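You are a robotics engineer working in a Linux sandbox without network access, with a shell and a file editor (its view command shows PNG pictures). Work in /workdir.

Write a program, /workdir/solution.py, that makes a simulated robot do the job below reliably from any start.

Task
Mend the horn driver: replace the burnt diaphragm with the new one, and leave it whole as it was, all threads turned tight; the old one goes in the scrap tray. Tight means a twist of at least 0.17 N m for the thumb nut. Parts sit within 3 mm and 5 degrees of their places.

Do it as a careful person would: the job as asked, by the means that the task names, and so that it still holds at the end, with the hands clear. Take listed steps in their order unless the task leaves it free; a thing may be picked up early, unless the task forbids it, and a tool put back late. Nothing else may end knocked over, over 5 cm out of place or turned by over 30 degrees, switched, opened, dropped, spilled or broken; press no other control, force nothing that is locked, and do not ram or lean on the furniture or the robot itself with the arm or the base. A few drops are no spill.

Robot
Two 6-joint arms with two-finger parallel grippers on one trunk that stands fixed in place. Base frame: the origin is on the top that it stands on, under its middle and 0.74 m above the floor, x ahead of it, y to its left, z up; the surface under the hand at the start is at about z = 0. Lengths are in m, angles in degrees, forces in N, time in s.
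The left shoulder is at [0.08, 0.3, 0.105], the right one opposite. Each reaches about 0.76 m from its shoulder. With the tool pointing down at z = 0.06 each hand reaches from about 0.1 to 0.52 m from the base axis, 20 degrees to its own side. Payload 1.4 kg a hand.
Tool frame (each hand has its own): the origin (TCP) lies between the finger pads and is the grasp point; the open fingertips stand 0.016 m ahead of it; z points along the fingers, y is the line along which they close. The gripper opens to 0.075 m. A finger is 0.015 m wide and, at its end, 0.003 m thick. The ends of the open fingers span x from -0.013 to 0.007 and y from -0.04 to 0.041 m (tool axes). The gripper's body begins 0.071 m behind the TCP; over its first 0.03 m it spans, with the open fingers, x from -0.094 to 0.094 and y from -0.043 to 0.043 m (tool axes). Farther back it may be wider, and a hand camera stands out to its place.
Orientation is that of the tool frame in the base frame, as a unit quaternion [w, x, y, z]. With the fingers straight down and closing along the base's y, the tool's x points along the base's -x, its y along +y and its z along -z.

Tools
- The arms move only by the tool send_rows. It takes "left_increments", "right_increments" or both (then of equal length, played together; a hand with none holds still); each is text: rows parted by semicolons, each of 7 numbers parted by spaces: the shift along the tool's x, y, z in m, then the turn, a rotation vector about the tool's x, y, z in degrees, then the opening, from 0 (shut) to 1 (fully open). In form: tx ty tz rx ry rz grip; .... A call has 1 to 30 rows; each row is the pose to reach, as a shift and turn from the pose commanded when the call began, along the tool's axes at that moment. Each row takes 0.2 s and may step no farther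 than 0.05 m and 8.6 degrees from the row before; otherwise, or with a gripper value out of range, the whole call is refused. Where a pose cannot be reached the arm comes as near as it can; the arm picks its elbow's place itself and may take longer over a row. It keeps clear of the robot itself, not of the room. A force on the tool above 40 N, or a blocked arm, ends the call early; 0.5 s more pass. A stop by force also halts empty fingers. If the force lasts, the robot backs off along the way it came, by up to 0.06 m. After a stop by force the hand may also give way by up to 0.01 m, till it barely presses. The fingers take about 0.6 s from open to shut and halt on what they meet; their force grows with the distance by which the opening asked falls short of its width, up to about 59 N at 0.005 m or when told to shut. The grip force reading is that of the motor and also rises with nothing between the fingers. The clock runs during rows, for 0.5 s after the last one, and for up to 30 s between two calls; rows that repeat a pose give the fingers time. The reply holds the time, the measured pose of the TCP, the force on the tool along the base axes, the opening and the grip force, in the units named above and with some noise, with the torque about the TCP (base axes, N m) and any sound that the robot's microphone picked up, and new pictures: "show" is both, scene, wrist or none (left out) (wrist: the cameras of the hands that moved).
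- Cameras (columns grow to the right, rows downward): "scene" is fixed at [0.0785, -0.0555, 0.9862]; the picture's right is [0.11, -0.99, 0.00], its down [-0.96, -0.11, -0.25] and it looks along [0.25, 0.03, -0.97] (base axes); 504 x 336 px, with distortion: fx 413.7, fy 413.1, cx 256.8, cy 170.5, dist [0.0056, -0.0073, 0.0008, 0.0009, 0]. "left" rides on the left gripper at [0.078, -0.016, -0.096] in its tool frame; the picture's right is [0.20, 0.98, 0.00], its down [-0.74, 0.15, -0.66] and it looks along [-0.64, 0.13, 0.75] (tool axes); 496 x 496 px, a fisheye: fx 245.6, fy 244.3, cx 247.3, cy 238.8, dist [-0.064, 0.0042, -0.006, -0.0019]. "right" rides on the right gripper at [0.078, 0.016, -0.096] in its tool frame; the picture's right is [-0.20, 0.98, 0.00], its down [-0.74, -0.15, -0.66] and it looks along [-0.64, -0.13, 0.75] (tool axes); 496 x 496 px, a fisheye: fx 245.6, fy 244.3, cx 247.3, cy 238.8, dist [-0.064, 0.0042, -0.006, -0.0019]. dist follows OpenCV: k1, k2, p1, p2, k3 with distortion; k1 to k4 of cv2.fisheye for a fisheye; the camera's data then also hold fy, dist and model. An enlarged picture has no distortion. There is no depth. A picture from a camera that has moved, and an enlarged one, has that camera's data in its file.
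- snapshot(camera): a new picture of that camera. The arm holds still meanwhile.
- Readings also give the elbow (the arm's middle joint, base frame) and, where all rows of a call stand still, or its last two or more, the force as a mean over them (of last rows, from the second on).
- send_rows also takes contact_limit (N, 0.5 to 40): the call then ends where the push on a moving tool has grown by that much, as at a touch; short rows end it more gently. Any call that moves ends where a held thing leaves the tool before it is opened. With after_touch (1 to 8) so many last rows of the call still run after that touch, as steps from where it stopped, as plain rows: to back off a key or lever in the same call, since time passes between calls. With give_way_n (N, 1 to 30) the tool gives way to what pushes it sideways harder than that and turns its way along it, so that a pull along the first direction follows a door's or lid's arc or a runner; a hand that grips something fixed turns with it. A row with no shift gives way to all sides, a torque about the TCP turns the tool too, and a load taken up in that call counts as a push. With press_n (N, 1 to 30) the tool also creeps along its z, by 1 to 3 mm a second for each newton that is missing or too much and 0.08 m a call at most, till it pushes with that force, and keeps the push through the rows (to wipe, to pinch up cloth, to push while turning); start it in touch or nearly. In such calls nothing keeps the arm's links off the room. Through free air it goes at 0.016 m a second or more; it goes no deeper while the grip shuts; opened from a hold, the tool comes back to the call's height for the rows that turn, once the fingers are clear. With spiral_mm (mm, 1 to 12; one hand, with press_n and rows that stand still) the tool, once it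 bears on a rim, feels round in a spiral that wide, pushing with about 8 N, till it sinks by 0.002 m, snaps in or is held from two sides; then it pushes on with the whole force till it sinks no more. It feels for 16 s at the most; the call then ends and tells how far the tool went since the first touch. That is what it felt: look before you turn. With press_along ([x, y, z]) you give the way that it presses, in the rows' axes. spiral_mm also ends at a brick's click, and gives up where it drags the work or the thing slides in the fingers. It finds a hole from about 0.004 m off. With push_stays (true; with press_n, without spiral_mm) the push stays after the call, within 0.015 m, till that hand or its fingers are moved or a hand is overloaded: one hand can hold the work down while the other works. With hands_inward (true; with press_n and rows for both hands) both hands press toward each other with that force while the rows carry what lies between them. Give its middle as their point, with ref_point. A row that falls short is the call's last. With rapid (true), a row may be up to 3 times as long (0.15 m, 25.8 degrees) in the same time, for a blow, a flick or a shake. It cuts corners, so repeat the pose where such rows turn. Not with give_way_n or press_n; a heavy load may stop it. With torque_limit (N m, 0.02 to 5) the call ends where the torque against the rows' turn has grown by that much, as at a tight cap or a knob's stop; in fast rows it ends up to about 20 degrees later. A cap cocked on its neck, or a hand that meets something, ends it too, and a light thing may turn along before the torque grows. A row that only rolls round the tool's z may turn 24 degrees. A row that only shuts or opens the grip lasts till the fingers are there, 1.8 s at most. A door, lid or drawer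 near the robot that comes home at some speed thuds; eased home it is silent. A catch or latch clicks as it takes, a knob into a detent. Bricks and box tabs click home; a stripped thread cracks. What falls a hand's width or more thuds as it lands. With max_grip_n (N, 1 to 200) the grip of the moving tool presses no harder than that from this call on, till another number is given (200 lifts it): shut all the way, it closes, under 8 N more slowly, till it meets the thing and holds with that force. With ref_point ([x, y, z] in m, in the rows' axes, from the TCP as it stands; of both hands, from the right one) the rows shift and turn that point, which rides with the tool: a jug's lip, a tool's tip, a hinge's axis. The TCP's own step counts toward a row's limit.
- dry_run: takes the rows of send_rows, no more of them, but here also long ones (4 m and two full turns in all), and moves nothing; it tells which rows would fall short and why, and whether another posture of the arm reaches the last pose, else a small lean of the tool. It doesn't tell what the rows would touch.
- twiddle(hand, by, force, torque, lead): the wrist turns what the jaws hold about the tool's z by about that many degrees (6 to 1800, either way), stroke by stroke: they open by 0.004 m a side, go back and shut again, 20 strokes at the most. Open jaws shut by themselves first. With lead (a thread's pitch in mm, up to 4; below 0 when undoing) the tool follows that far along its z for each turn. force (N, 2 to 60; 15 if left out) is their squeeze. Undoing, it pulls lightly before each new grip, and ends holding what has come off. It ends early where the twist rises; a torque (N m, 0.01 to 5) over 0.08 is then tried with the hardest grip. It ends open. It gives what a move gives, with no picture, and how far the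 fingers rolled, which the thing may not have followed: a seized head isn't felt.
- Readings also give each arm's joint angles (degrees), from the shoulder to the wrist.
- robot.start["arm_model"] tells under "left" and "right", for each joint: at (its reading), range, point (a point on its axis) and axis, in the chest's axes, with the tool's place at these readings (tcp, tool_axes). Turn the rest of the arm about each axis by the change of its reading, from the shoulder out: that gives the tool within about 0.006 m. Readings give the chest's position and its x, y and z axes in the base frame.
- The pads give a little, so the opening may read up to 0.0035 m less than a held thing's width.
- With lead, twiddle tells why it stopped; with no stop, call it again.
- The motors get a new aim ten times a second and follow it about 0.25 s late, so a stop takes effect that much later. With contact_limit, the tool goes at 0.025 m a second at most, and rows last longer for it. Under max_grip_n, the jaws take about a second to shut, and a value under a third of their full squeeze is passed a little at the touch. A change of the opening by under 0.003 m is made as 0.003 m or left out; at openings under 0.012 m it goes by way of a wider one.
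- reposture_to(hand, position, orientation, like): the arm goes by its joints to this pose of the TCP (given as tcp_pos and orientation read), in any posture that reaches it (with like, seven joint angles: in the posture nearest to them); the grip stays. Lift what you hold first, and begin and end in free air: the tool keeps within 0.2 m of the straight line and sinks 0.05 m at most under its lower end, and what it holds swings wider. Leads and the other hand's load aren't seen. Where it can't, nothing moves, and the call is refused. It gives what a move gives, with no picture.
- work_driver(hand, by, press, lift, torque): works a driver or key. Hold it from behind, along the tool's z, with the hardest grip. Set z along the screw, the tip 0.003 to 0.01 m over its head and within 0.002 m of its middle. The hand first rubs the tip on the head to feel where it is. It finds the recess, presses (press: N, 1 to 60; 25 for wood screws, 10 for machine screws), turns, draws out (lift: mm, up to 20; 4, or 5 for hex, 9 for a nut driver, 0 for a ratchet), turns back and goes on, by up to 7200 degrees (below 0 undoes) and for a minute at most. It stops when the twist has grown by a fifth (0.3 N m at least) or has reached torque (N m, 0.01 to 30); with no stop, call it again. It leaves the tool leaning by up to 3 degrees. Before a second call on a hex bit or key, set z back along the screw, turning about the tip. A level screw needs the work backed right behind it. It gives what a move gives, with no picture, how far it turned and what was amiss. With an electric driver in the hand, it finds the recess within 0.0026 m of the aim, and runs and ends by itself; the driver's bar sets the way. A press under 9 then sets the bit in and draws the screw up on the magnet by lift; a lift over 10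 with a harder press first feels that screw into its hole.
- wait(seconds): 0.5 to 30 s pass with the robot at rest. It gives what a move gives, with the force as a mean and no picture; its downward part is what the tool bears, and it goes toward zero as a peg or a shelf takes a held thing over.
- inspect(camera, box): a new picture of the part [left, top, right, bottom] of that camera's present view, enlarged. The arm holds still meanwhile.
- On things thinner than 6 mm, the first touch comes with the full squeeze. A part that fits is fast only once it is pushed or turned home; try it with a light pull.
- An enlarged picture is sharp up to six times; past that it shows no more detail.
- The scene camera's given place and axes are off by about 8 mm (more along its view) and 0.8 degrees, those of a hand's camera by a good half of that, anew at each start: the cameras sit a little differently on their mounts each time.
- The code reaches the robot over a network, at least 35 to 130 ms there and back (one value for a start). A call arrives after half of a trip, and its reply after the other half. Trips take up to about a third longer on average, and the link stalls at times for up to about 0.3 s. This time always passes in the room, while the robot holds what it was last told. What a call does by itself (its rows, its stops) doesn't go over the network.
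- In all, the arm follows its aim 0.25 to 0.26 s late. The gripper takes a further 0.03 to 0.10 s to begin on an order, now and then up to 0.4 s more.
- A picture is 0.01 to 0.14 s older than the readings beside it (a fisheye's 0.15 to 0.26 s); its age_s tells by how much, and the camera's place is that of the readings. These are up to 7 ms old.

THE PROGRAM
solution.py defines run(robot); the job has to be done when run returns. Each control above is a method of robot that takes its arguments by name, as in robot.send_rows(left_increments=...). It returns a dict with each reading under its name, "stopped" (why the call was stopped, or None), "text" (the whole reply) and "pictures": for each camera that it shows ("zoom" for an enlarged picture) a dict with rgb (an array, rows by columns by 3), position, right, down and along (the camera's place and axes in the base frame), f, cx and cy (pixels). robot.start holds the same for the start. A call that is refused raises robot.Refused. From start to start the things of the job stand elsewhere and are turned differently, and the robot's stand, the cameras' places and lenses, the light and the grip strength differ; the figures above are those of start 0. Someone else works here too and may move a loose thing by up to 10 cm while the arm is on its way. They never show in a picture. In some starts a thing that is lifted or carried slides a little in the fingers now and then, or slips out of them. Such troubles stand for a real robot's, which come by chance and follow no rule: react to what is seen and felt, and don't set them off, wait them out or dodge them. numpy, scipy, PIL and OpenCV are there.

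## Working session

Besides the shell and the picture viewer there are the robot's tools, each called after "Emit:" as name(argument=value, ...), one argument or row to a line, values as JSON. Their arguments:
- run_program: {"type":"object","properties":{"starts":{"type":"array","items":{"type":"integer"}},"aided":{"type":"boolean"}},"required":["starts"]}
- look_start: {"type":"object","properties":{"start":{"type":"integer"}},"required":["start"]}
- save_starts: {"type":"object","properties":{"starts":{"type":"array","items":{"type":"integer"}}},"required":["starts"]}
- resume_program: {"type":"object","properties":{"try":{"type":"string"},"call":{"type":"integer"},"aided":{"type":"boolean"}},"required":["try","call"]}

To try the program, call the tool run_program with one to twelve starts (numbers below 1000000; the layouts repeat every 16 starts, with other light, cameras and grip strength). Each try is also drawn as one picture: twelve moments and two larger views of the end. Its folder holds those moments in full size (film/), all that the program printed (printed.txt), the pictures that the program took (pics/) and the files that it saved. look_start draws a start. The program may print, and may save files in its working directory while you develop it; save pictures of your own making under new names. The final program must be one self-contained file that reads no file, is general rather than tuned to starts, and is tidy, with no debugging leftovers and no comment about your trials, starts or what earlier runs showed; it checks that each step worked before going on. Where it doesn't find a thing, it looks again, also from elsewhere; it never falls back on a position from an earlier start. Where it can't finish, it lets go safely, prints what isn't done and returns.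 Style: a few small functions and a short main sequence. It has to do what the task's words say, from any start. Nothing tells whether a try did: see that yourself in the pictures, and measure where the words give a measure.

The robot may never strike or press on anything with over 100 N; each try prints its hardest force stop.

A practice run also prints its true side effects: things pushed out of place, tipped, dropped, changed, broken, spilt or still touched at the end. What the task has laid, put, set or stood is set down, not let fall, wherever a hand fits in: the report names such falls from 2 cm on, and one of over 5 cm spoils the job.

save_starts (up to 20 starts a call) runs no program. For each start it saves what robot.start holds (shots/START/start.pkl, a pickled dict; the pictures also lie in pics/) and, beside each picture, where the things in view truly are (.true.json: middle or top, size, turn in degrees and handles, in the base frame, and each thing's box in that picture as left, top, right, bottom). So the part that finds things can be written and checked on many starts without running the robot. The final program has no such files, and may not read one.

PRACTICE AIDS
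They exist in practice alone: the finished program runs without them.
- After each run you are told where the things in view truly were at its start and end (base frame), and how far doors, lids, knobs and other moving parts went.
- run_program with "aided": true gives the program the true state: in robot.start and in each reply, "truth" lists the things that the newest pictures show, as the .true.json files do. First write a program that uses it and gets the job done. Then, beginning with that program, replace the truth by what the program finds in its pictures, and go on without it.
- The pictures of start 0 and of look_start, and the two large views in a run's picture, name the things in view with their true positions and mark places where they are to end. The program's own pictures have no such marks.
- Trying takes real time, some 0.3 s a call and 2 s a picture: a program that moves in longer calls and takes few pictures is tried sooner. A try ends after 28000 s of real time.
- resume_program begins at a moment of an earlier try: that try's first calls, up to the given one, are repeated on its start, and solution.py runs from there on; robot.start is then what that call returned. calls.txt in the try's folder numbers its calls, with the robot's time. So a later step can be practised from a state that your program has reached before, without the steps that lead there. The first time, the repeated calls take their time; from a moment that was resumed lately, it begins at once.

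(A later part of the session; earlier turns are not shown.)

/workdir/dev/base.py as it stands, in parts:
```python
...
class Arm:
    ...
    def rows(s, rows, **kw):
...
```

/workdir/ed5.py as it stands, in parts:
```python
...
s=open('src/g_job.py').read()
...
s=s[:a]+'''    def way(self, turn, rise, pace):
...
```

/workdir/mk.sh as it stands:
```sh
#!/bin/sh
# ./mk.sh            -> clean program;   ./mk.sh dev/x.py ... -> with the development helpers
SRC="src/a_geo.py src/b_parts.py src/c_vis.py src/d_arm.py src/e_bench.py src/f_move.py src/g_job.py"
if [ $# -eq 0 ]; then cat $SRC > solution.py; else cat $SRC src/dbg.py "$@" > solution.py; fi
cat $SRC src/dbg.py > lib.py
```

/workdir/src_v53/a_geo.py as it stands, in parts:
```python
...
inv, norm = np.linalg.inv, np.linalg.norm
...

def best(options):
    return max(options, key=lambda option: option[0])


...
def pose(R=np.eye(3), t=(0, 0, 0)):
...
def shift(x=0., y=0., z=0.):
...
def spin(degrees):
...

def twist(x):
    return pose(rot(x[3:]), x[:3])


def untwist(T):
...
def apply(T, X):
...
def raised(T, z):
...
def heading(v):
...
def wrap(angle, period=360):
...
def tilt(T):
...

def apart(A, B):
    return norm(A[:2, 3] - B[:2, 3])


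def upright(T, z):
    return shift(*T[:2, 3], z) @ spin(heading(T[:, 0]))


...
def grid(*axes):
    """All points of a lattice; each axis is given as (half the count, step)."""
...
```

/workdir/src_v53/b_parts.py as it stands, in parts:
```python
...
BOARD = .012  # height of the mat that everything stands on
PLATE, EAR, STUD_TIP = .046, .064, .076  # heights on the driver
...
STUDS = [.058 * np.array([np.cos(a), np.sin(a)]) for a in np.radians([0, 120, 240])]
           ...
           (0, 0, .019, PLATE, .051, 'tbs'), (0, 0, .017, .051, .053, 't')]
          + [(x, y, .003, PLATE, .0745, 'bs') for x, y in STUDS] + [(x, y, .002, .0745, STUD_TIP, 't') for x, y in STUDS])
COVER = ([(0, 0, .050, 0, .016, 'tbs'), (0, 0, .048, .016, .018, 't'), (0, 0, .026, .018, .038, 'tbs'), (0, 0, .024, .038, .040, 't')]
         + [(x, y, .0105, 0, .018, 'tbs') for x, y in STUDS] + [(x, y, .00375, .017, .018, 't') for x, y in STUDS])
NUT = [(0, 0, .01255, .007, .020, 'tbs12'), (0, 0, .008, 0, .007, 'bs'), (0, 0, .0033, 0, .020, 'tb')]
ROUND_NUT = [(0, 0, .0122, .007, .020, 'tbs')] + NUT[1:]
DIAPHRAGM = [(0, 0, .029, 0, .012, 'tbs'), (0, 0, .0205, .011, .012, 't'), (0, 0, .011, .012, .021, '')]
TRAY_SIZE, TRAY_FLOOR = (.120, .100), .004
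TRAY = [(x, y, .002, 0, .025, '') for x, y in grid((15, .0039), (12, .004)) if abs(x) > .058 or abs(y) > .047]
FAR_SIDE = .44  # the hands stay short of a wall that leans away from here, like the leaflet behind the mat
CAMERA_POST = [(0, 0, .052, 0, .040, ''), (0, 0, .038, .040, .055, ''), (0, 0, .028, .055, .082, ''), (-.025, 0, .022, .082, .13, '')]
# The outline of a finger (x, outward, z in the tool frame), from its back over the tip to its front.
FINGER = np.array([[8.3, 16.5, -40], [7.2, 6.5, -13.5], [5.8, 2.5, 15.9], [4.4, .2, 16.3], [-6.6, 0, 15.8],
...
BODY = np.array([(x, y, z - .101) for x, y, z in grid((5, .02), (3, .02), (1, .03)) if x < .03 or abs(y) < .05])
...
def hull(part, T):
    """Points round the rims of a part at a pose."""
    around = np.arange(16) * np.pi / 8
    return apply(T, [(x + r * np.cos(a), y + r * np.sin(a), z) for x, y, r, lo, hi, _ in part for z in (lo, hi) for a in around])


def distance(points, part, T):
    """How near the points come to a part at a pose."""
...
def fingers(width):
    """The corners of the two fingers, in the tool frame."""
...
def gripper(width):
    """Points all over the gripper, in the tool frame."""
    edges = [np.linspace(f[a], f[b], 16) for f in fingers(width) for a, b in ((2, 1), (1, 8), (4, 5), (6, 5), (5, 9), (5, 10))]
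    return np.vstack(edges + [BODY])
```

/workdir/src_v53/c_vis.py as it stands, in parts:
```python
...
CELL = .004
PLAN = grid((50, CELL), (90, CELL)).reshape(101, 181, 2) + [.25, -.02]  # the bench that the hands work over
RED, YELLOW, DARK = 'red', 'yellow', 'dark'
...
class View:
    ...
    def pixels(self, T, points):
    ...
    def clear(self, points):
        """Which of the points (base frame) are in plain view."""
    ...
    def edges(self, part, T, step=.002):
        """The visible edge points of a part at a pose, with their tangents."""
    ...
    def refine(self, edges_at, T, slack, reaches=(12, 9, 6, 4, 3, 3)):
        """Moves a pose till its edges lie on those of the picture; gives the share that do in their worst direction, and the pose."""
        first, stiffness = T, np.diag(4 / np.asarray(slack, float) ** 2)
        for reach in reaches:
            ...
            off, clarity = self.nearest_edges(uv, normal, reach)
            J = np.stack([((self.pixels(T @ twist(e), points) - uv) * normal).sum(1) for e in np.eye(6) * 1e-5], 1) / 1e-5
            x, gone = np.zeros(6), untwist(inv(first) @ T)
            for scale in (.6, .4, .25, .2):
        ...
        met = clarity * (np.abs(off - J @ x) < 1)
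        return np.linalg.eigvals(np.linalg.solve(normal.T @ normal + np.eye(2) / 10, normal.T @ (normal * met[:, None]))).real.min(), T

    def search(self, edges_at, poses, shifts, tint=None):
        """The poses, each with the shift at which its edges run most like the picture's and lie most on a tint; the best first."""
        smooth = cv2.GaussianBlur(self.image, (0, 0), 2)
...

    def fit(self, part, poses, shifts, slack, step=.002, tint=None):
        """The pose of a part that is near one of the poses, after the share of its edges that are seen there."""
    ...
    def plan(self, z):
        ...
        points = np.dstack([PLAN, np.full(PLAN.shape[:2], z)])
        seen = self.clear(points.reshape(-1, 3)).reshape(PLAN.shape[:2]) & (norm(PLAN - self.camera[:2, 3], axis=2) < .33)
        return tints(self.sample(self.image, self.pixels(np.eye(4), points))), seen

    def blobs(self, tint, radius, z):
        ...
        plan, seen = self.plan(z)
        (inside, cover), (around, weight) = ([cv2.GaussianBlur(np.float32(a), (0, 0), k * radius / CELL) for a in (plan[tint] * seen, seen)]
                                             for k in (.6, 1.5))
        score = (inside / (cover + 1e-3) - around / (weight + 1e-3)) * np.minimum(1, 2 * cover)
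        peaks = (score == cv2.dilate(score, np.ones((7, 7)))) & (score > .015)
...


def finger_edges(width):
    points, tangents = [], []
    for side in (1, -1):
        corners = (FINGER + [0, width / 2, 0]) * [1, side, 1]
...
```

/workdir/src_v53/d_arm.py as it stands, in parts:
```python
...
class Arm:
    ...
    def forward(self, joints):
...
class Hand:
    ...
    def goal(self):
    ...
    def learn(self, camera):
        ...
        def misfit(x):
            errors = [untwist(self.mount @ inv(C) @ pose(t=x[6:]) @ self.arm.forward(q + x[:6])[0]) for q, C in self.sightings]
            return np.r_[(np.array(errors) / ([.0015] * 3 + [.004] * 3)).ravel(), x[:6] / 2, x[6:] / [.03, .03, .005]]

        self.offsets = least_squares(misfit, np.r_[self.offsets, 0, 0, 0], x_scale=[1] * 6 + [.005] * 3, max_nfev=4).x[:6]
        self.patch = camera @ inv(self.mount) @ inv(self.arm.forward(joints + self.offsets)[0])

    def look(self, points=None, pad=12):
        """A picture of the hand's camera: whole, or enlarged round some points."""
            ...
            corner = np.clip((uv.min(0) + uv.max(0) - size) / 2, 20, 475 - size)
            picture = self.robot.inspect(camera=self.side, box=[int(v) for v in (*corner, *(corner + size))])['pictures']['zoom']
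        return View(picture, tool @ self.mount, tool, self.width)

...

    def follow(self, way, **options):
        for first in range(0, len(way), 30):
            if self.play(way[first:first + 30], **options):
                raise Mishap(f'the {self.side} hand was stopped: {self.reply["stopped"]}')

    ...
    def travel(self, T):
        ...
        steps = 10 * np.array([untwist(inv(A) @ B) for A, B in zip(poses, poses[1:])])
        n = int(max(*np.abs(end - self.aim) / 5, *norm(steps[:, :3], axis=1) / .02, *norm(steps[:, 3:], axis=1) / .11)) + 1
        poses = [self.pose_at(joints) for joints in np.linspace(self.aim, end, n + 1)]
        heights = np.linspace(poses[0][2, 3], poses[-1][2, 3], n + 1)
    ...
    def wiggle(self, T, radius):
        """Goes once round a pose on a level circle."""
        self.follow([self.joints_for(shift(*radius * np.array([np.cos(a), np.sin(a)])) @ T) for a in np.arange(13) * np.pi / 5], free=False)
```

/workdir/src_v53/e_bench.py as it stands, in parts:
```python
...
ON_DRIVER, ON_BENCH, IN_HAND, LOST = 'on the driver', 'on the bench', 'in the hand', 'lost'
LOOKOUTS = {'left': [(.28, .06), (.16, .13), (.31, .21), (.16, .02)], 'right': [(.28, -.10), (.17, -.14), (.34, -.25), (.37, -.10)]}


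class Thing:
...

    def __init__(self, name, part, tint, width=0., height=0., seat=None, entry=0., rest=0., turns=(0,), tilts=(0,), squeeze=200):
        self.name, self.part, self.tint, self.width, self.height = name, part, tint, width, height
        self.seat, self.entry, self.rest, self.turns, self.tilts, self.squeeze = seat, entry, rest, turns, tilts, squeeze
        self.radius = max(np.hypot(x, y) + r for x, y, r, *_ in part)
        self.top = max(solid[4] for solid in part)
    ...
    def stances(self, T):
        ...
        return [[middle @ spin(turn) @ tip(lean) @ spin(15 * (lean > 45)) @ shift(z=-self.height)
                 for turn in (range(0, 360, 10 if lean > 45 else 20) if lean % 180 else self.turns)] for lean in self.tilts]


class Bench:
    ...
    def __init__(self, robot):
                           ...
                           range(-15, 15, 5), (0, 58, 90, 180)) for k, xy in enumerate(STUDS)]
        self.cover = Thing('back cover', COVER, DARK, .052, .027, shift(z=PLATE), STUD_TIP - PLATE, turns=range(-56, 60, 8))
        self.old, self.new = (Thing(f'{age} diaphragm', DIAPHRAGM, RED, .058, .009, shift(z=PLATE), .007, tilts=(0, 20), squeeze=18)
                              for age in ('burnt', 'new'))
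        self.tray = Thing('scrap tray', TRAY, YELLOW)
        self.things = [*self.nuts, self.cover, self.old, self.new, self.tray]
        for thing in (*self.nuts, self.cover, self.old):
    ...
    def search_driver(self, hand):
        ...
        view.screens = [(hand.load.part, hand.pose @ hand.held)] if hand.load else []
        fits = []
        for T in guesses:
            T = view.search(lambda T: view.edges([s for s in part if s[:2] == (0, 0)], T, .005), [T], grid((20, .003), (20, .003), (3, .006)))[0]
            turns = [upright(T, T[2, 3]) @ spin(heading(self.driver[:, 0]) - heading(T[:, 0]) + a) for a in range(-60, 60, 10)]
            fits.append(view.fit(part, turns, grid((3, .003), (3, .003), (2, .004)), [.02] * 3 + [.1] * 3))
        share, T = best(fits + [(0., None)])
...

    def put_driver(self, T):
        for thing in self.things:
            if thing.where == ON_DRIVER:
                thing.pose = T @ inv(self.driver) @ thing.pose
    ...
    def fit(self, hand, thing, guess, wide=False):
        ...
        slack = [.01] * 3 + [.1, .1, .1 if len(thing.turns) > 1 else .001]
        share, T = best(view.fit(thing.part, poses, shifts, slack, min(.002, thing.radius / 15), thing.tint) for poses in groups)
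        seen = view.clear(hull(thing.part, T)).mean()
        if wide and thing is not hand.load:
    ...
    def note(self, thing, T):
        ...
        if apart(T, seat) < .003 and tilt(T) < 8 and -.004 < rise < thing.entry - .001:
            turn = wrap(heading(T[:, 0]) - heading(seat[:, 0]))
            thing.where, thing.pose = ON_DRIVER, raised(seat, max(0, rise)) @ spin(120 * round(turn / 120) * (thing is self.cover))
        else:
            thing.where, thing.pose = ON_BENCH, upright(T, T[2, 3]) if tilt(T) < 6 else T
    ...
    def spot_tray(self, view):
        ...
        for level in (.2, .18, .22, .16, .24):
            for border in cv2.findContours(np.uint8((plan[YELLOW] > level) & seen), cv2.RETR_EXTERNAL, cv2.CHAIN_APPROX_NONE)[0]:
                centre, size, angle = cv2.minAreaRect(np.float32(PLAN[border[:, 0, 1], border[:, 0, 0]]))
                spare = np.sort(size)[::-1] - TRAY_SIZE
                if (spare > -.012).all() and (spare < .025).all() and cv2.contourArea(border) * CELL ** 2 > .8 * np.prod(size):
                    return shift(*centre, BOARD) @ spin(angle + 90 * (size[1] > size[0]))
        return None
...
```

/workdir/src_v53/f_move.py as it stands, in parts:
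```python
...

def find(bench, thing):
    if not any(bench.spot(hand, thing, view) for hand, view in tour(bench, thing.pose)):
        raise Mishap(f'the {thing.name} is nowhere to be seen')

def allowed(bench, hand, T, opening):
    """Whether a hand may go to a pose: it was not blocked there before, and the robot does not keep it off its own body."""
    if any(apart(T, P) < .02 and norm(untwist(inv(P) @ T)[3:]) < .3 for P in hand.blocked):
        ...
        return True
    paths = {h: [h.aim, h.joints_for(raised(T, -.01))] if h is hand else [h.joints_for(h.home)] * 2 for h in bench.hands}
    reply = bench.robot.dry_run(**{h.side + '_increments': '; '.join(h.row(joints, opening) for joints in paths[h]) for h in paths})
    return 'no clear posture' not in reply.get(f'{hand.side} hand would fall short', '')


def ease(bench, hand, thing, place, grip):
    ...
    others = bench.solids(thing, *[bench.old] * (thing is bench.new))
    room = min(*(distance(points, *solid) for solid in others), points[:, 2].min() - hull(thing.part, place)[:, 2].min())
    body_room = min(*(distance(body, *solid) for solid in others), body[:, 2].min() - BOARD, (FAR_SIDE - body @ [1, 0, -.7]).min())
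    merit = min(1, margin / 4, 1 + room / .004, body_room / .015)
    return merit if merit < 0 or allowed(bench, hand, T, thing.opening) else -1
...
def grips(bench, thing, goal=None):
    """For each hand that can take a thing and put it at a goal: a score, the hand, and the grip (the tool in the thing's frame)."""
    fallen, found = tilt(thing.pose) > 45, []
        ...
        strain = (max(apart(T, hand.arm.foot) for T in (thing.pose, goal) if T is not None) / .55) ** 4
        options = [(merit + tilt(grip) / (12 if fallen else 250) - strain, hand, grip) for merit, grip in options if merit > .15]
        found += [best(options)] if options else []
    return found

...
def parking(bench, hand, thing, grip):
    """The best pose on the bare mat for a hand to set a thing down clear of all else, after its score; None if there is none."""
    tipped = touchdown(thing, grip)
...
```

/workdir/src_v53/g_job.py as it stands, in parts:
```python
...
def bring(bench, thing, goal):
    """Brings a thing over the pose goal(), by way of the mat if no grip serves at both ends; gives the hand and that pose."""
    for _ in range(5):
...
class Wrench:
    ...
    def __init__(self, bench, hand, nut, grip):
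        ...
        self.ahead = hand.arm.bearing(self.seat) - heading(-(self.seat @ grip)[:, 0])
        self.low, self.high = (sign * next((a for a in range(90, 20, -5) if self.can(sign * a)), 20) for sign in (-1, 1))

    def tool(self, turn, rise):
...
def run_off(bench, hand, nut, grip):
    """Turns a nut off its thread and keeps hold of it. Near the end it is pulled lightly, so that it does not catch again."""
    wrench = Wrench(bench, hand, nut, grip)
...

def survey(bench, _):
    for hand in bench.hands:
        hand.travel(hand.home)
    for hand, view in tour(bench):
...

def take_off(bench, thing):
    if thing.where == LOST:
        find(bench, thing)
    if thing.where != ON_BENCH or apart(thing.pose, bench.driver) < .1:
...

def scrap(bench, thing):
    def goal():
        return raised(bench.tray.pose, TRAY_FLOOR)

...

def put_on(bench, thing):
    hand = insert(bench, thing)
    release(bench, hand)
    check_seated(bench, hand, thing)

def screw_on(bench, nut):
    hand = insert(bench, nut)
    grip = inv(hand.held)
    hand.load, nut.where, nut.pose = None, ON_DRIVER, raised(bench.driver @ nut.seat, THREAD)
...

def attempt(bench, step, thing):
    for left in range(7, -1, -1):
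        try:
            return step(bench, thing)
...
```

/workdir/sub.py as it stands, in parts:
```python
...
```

```bash
cd /workdir; cat > ed6.py <<'E'
from sub import sub
# ---- geometry
sub('a_geo.py', '''def best(options):
''', '''def best(options):
    """Of tuples that begin with a score, the one with the highest."""
''')
sub('a_geo.py', '''def twist(x):
''', '''def twist(x):
    """The pose made of a shift and a rotation vector."""
''')
sub('a_geo.py', '''def apart(A, B):
''', '''def apart(A, B):
    """The level distance between two poses."""
''')
sub('a_geo.py', '''def upright(T, z):
''', '''def upright(T, z):
    """A pose with its tilt taken out, at a height."""
''')
# ---- shapes
sub('b_parts.py', '''          + [(x, y, .003, PLATE, .0745, 'bs') for x, y in STUDS] + [(x, y, .002, .0745, STUD_TIP, 't') for x, y in STUDS])
COVER = ([(0, 0, .050, 0, .016, 'tbs'), (0, 0, .048, .016, .018, 't'), (0, 0, .026, .018, .038, 'tbs'), (0, 0, .024, .038, .040, 't')]
         + [(x, y, .0105, 0, .018, 'tbs') for x, y in STUDS] + [(x, y, .00375, .017, .018, 't') for x, y in STUDS])
''', '''          + [(x, y, .003, PLATE, .0745, 'bs') for x, y in STUDS]
          + [(x, y, .002, .0745, STUD_TIP, 't') for x, y in STUDS])
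COVER = ([(0, 0, .050, 0, .016, 'tbs'), (0, 0, .048, .016, .018, 't'),
          (0, 0, .026, .018, .038, 'tbs'), (0, 0, .024, .038, .040, 't')]
         + [(x, y, .0105, 0, .018, 'tbs') for x, y in STUDS]
         + [(x, y, .00375, .017, .018, 't') for x, y in STUDS])
''')
sub('b_parts.py', '''(0, 0, .028, .055, .082, ''), (-.025''', '''(0, 0, .028, .055, .082, ''),
               (-.025''')
sub('b_parts.py', '''    return apply(T, [(x + r * np.cos(a), y + r * np.sin(a), z) for x, y, r, lo, hi, _ in part for z in (lo, hi) for a in around])
''', '''    return apply(T, [(x + r * np.cos(a), y + r * np.sin(a), z)
                     for x, y, r, lo, hi, _ in part for z in (lo, hi) for a in around])
''')
sub('b_parts.py', '''    edges = [np.linspace(f[a], f[b], 16) for f in fingers(width) for a, b in ((2, 1), (1, 8), (4, 5), (6, 5), (5, 9), (5, 10))]
    return np.vstack(edges + [BODY])''', '''    edges = (2, 1), (1, 8), (4, 5), (6, 5), (5, 9), (5, 10)
    return np.vstack([np.linspace(f[a], f[b], 16) for f in fingers(width) for a, b in edges] + [BODY])''')
# ---- seeing
sub('c_vis.py', '''        """Moves a pose till its edges lie on those of the picture; gives the share that do in their worst direction, and the pose."""
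''', '''        """Moves a pose till its edges lie on the picture's; gives the share that do (in their worst direction) and it."""
'''.replace("""Moves a pose till its edges lie on the picture's; gives the share that do (in their worst direction) and it.""",
            """Moves a pose till its edges lie on the picture's.

        Gives the share of them that do, in their worst direction, and the pose.
        """))
sub('c_vis.py', '''            J = np.stack([((self.pixels(T @ twist(e), points) - uv) * normal).sum(1) for e in np.eye(6) * 1e-5], 1) / 1e-5
''', '''            nudged = [self.pixels(T @ twist(e), points) - uv for e in np.eye(6) * 1e-5]
            J = (nudged * normal).sum(2).T / 1e-5
''')
sub('c_vis.py', '''        return np.linalg.eigvals(np.linalg.solve(normal.T @ normal + np.eye(2) / 10, normal.T @ (normal * met[:, None]))).real.min(), T
''', '''        shares = np.linalg.solve(normal.T @ normal + np.eye(2) / 10, normal.T @ (normal * met[:, None]))
        return np.linalg.eigvals(shares).real.min(), T
''')
sub('c_vis.py', '''"""The poses, each with the shift at which its edges run most like the picture's and lie most on a tint; the best first."""''',
 '''"""The poses, best first, each shifted to where its edges run most like the picture's and lie most on a tint."""''')
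sub('c_vis.py', '''        seen = self.clear(points.reshape(-1, 3)).reshape(PLAN.shape[:2]) & (norm(PLAN - self.camera[:2, 3], axis=2) < .33)
''', '''        near = norm(PLAN - self.camera[:2, 3], axis=2) < .33
        seen = near & self.clear(points.reshape(-1, 3)).reshape(near.shape)
''')
sub('c_vis.py', '''        (inside, cover), (around, weight) = ([cv2.GaussianBlur(np.float32(a), (0, 0), k * radius / CELL) for a in (plan[tint] * seen, seen)]
                                             for k in (.6, 1.5))
''', '''        inside, cover, around, weight = (cv2.GaussianBlur(np.float32(a), (0, 0), k * radius / CELL)
                                         for k in (.6, 1.5) for a in (plan[tint] * seen, seen))
''')
sub('c_vis.py', '''def finger_edges(width):
''', '''def finger_edges(width):
    """Points and tangents along the outlines of both fingers, in the tool frame."""
''')
# ---- arms
sub('d_arm.py', '''            errors = [untwist(self.mount @ inv(C) @ pose(t=x[6:]) @ self.arm.forward(q + x[:6])[0]) for q, C in self.sightings]
            return np.r_[(np.array(errors) / ([.0015] * 3 + [.004] * 3)).ravel(), x[:6] / 2, x[6:] / [.03, .03, .005]]

        self.offsets = least_squares(misfit, np.r_[self.offsets, 0, 0, 0], x_scale=[1] * 6 + [.005] * 3, max_nfev=4).x[:6]
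''', '''            errors = [untwist(self.mount @ inv(C) @ pose(t=x[6:]) @ self.arm.forward(q + x[:6])[0])
                      for q, C in self.sightings]
            return np.r_[(np.array(errors) / ([.0015] * 3 + [.004] * 3)).ravel(), x[:6] / 2, x[6:] / [.03, .03, .005]]

        first = np.r_[self.offsets, 0, 0, 0]
        self.offsets = least_squares(misfit, first, x_scale=[1] * 6 + [.005] * 3, max_nfev=4).x[:6]
''')
sub('d_arm.py', '''            picture = self.robot.inspect(camera=self.side, box=[int(v) for v in (*corner, *(corner + size))])['pictures']['zoom']
''', '''            box = [int(v) for v in (*corner, *(corner + size))]
            picture = self.robot.inspect(camera=self.side, box=box)['pictures']['zoom']
''')
sub('d_arm.py', '''        n = int(max(*np.abs(end - self.aim) / 5, *norm(steps[:, :3], axis=1) / .02, *norm(steps[:, 3:], axis=1) / .11)) + 1
''', '''        length, angle = (norm(part, axis=1).max() for part in (steps[:, :3], steps[:, 3:]))
        n = int(max(np.abs(end - self.aim).max() / 5, length / .02, angle / .11)) + 1
''')
sub('d_arm.py', '''        self.follow([self.joints_for(shift(*radius * np.array([np.cos(a), np.sin(a)])) @ T) for a in np.arange(13) * np.pi / 5], free=False)
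''', '''        circle = [shift(radius * np.cos(a), radius * np.sin(a)) for a in np.arange(13) * np.pi / 5]
        self.follow([self.joints_for(offset @ T) for offset in circle], free=False)
''')
sub('d_arm.py', '''    def follow(self, way, **options):
''', '''    def follow(self, way, **options):
        """Plays a way of any length, which must not be stopped."""
''')
# ---- bench
sub('e_bench.py', '''(.16, .02)], 'right':''', '''(.16, .02)],
            'right':''')
sub('e_bench.py', '''entry=0., rest=0., turns=(0,), tilts=(0,), squeeze=200):''', '''entry=0., rest=0.,
                 turns=(0,), tilts=(0,), squeeze=200):''')
sub('e_bench.py', '''        self.seat, self.entry, self.rest, self.turns, self.tilts, self.squeeze = seat, entry, rest, turns, tilts, squeeze
''', '''        self.seat, self.entry, self.rest = seat, entry, rest
        self.turns, self.tilts, self.squeeze = turns, tilts, squeeze
''')
sub('e_bench.py', '''                 for turn in (range(0, 360, 10 if lean > 45 else 20) if lean % 180 else self.turns)] for lean in self.tilts]
''', '''                 for turn in (range(0, 360, 10 if lean > 45 else 20) if lean % 180 else self.turns)]
                for lean in self.tilts]
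''')
sub('e_bench.py', '''shift(z=PLATE), STUD_TIP - PLATE, turns=range(-56, 60, 8))
        self.old, self.new = (Thing(f'{age} diaphragm', DIAPHRAGM, RED, .058, .009, shift(z=PLATE), .007, tilts=(0, 20), squeeze=18)
                              for age in ('burnt', 'new'))
''', '''shift(z=PLATE), STUD_TIP - PLATE,
                           turns=range(-56, 60, 8))
        self.old, self.new = (Thing(f'{age} diaphragm', DIAPHRAGM, RED, .058, .009, shift(z=PLATE), .007,
                                    tilts=(0, 20), squeeze=18) for age in ('burnt', 'new'))
''')
sub('e_bench.py', '''        fits = []
        for T in guesses:
            T = view.search(lambda T: view.edges([s for s in part if s[:2] == (0, 0)], T, .005), [T], grid((20, .003), (20, .003), (3, .006)))[0]
            turns = [upright(T, T[2, 3]) @ spin(heading(self.driver[:, 0]) - heading(T[:, 0]) + a) for a in range(-60, 60, 10)]
''', '''        core, fits = [solid for solid in part if solid[:2] == (0, 0)], []
        for T in guesses:
            T = view.search(lambda T: view.edges(core, T, .005), [T], grid((20, .003), (20, .003), (3, .006)))[0]
            turns = [pose(t=T[:3, 3]) @ spin(heading(self.driver[:, 0]) + a) for a in range(-60, 60, 10)]
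''')
sub('e_bench.py', '''    def put_driver(self, T):
''', '''    def put_driver(self, T):
        """Takes in the driver's pose, for all that is on it too."""
''')
sub('e_bench.py', '''        share, T = best(view.fit(thing.part, poses, shifts, slack, min(.002, thing.radius / 15), thing.tint) for poses in groups)
''', '''        step = min(.002, thing.radius / 15)
        share, T = best(view.fit(thing.part, poses, shifts, slack, step, thing.tint) for poses in groups)
''')
sub('e_bench.py', '''            turn = wrap(heading(T[:, 0]) - heading(seat[:, 0]))
            thing.where, thing.pose = ON_DRIVER, raised(seat, max(0, rise)) @ spin(120 * round(turn / 120) * (thing is self.cover))
''', '''            turn = wrap(heading(T[:, 0]) - heading(seat[:, 0])) if thing is self.cover else 0
            thing.where, thing.pose = ON_DRIVER, raised(seat, max(0, rise)) @ spin(120 * round(turn / 120))
''')
sub('e_bench.py', '''            for border in cv2.findContours(np.uint8((plan[YELLOW] > level) & seen), cv2.RETR_EXTERNAL, cv2.CHAIN_APPROX_NONE)[0]:
                centre, size, angle = cv2.minAreaRect(np.float32(PLAN[border[:, 0, 1], border[:, 0, 0]]))
                spare = np.sort(size)[::-1] - TRAY_SIZE
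                if (spare > -.012).all() and (spare < .025).all() and cv2.contourArea(border) * CELL ** 2 > .8 * np.prod(size):
''', '''            yellow = np.uint8((plan[YELLOW] > level) & seen)
            for border in cv2.findContours(yellow, cv2.RETR_EXTERNAL, cv2.CHAIN_APPROX_NONE)[0]:
                centre, size, angle = cv2.minAreaRect(np.float32(PLAN[border[:, 0, 1], border[:, 0, 0]]))
                spare, area = np.sort(size)[::-1] - TRAY_SIZE, cv2.contourArea(border) * CELL ** 2
                if (spare > -.012).all() and (spare < .025).all() and area > .8 * np.prod(size):
''')
# ---- moving
sub('f_move.py', '''def find(bench, thing):
''', '''def find(bench, thing):
    """Looks for a thing from one lookout after another."""
''')
sub('f_move.py', '''"""Whether a hand may go to a pose: it was not blocked there before, and the robot does not keep it off its own body."""''',
 '''"""Whether a hand may go to a pose: it was not blocked there, and the robot does not keep it off its own body."""''')
sub('f_move.py', '''    paths = {h: [h.aim, h.joints_for(raised(T, -.01))] if h is hand else [h.joints_for(h.home)] * 2 for h in bench.hands}
    reply = bench.robot.dry_run(**{h.side + '_increments': '; '.join(h.row(joints, opening) for joints in paths[h]) for h in paths})
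    return 'no clear posture' not in reply.get(f'{hand.side} hand would fall short', '')
''', '''    rows = {}
    for h in bench.hands:
        way = [h.aim, h.joints_for(raised(T, -.01))] if h is hand else [h.joints_for(h.home)] * 2
        rows[h.side + '_increments'] = '; '.join(h.row(joints, opening) for joints in way)
    return 'no clear posture' not in bench.robot.dry_run(**rows).get(f'{hand.side} hand would fall short', '')
''')
sub('f_move.py', '''    room = min(*(distance(points, *solid) for solid in others), points[:, 2].min() - hull(thing.part, place)[:, 2].min())
    body_room = min(*(distance(body, *solid) for solid in others), body[:, 2].min() - BOARD, (FAR_SIDE - body @ [1, 0, -.7]).min())
''', '''    floor, wall = hull(thing.part, place)[:, 2].min(), (FAR_SIDE - body @ [1, 0, -.7]).min()
    room = min(*(distance(points, *solid) for solid in others), points[:, 2].min() - floor)
    body_room = min(*(distance(body, *solid) for solid in others), body[:, 2].min() - BOARD, wall)
''')
sub('f_move.py', '''"""For each hand that can take a thing and put it at a goal: a score, the hand, and the grip (the tool in the thing's frame)."""''',
 '''"""For each hand that can take a thing to a goal: a score, the hand and the grip (the tool in the thing's frame)."""''')
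sub('f_move.py', '''        options = [(merit + tilt(grip) / (12 if fallen else 250) - strain, hand, grip) for merit, grip in options if merit > .15]
''', '''        options = [(merit + tilt(grip) / (12 if fallen else 250) - strain, hand, grip)
                   for merit, grip in options if merit > .15]
''')
sub('f_move.py', '''"""The best pose on the bare mat for a hand to set a thing down clear of all else, after its score; None if there is none."""''',
 '''"""The best pose on the bare mat for a hand to set a thing down clear of all else, or None, after its score."""''')
# ---- job
sub('g_job.py', '''"""Brings a thing over the pose goal(), by way of the mat if no grip serves at both ends; gives the hand and that pose."""''',
 '''"""Brings a thing over the pose goal(), by way of the mat if no grip serves at both ends; gives hand and pose."""''')
sub('g_job.py', '''        self.low, self.high = (sign * next((a for a in range(90, 20, -5) if self.can(sign * a)), 20) for sign in (-1, 1))
''', '''        self.low, self.high = (next((a for a in range(90 * way, 20 * way, -5 * way) if self.can(a)), 20 * way)
                               for way in (-1, 1))
''')
sub('g_job.py', '''"""Turns a nut off its thread and keeps hold of it. Near the end it is pulled lightly, so that it does not catch again."""''',
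 '''"""Turns a nut off its thread and keeps hold of it; near the end a light pull keeps it from catching again."""''')
sub('g_job.py', '''def survey(bench, _):
''', '''def survey(bench, _):
    """Finds the driver, the new diaphragm and the tray, and keeps a place on the mat free for the cover."""
''')
sub('g_job.py', '''def take_off(bench, thing):
''', '''def take_off(bench, thing):
    """Takes a nut or the cover off the driver and sets it down on the mat."""
''')
sub('g_job.py', '''def scrap(bench, thing):
''', '''def scrap(bench, thing):
    """Lays a thing in the tray, unless it is seen to lie there."""
''')
sub('g_job.py', '''def put_on(bench, thing):
''', '''def put_on(bench, thing):
    """Seats the diaphragm or the cover."""
''')
sub('g_job.py', '''def screw_on(bench, nut):
''', '''def screw_on(bench, nut):
    """Puts a nut on its stud and turns it tight."""
''')
sub('g_job.py', '''def attempt(bench, step, thing):
''', '''def attempt(bench, step, thing):
    """Does a step, and after a mishap begins it again from how things then stand."""
''')
E
python3 ed6.py && ./mk.sh && awk 'length>120 {print FILENAME":"FNR": "$0}' solution.py; python3 -c "import solution"; diff -r src_v53 src | grep -c '^[<>]'; wc solution.py; sed -n '/def refine/,/def search/p' solution.py
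```

```text
solution.py:971:     """The pose in which a thing meets the mat: as nearly upright as the tool can lean, so that it rocks onto its foot."""
136
 1387  8610 64847 solution.py
    def refine(self, edges_at, T, slack, reaches=(12, 9, 6, 4, 3, 3)):
        """Moves a pose till its edges lie on the picture's.

        Gives the share of them that do, in their worst direction, and the pose.
        """
        first, stiffness = T, np.diag(4 / np.asarray(slack, float) ** 2)
        for reach in reaches:
            points, tangents = edges_at(T)
            if len(points) < 12:
                return 0., first
            uv, normal = self.normals(T, points, tangents)
            off, clarity = self.nearest_edges(uv, normal, reach)
            nudged = [self.pixels(T @ twist(e), points) - uv for e in np.eye(6) * 1e-5]
            J = (nudged * normal).sum(2).T / 1e-5
            x, gone = np.zeros(6), untwist(inv(first) @ T)
            for scale in (.6, .4, .25, .2):
                weight = clarity / (1 + ((off - J @ x) / (scale * reach)) ** 2) ** 2
                x = np.linalg.solve(J.T @ (J * weight[:, None]) + stiffness, J.T @ (weight * off) - stiffness @ gone)
            T = T @ twist(x)
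        met = clarity * (np.abs(off - J @ x) < 1)
        shares = np.linalg.solve(normal.T @ normal + np.eye(2) / 10, normal.T @ (normal * met[:, None]))
        return np.linalg.eigvals(shares).real.min(), T

    def search(self, edges_at, poses, shifts, tint=None):
```

```bash
cd /workdir; python3 - <<'E'
from sub import sub
sub('f_move.py', '''"""The pose in which a thing meets the mat: as nearly upright as the tool can lean, so that it rocks onto its foot."""''',
 '''"""The pose in which a thing meets the mat: as upright as the tool's lean allows, so it rocks onto its foot."""''')
E
./mk.sh; awk 'length>120' solution.py | wc -l; grep -n -E "open\(|pickle|imwrite|truth" solution.py; cp solution.py dev/clean_054.py
```

```text
0
```

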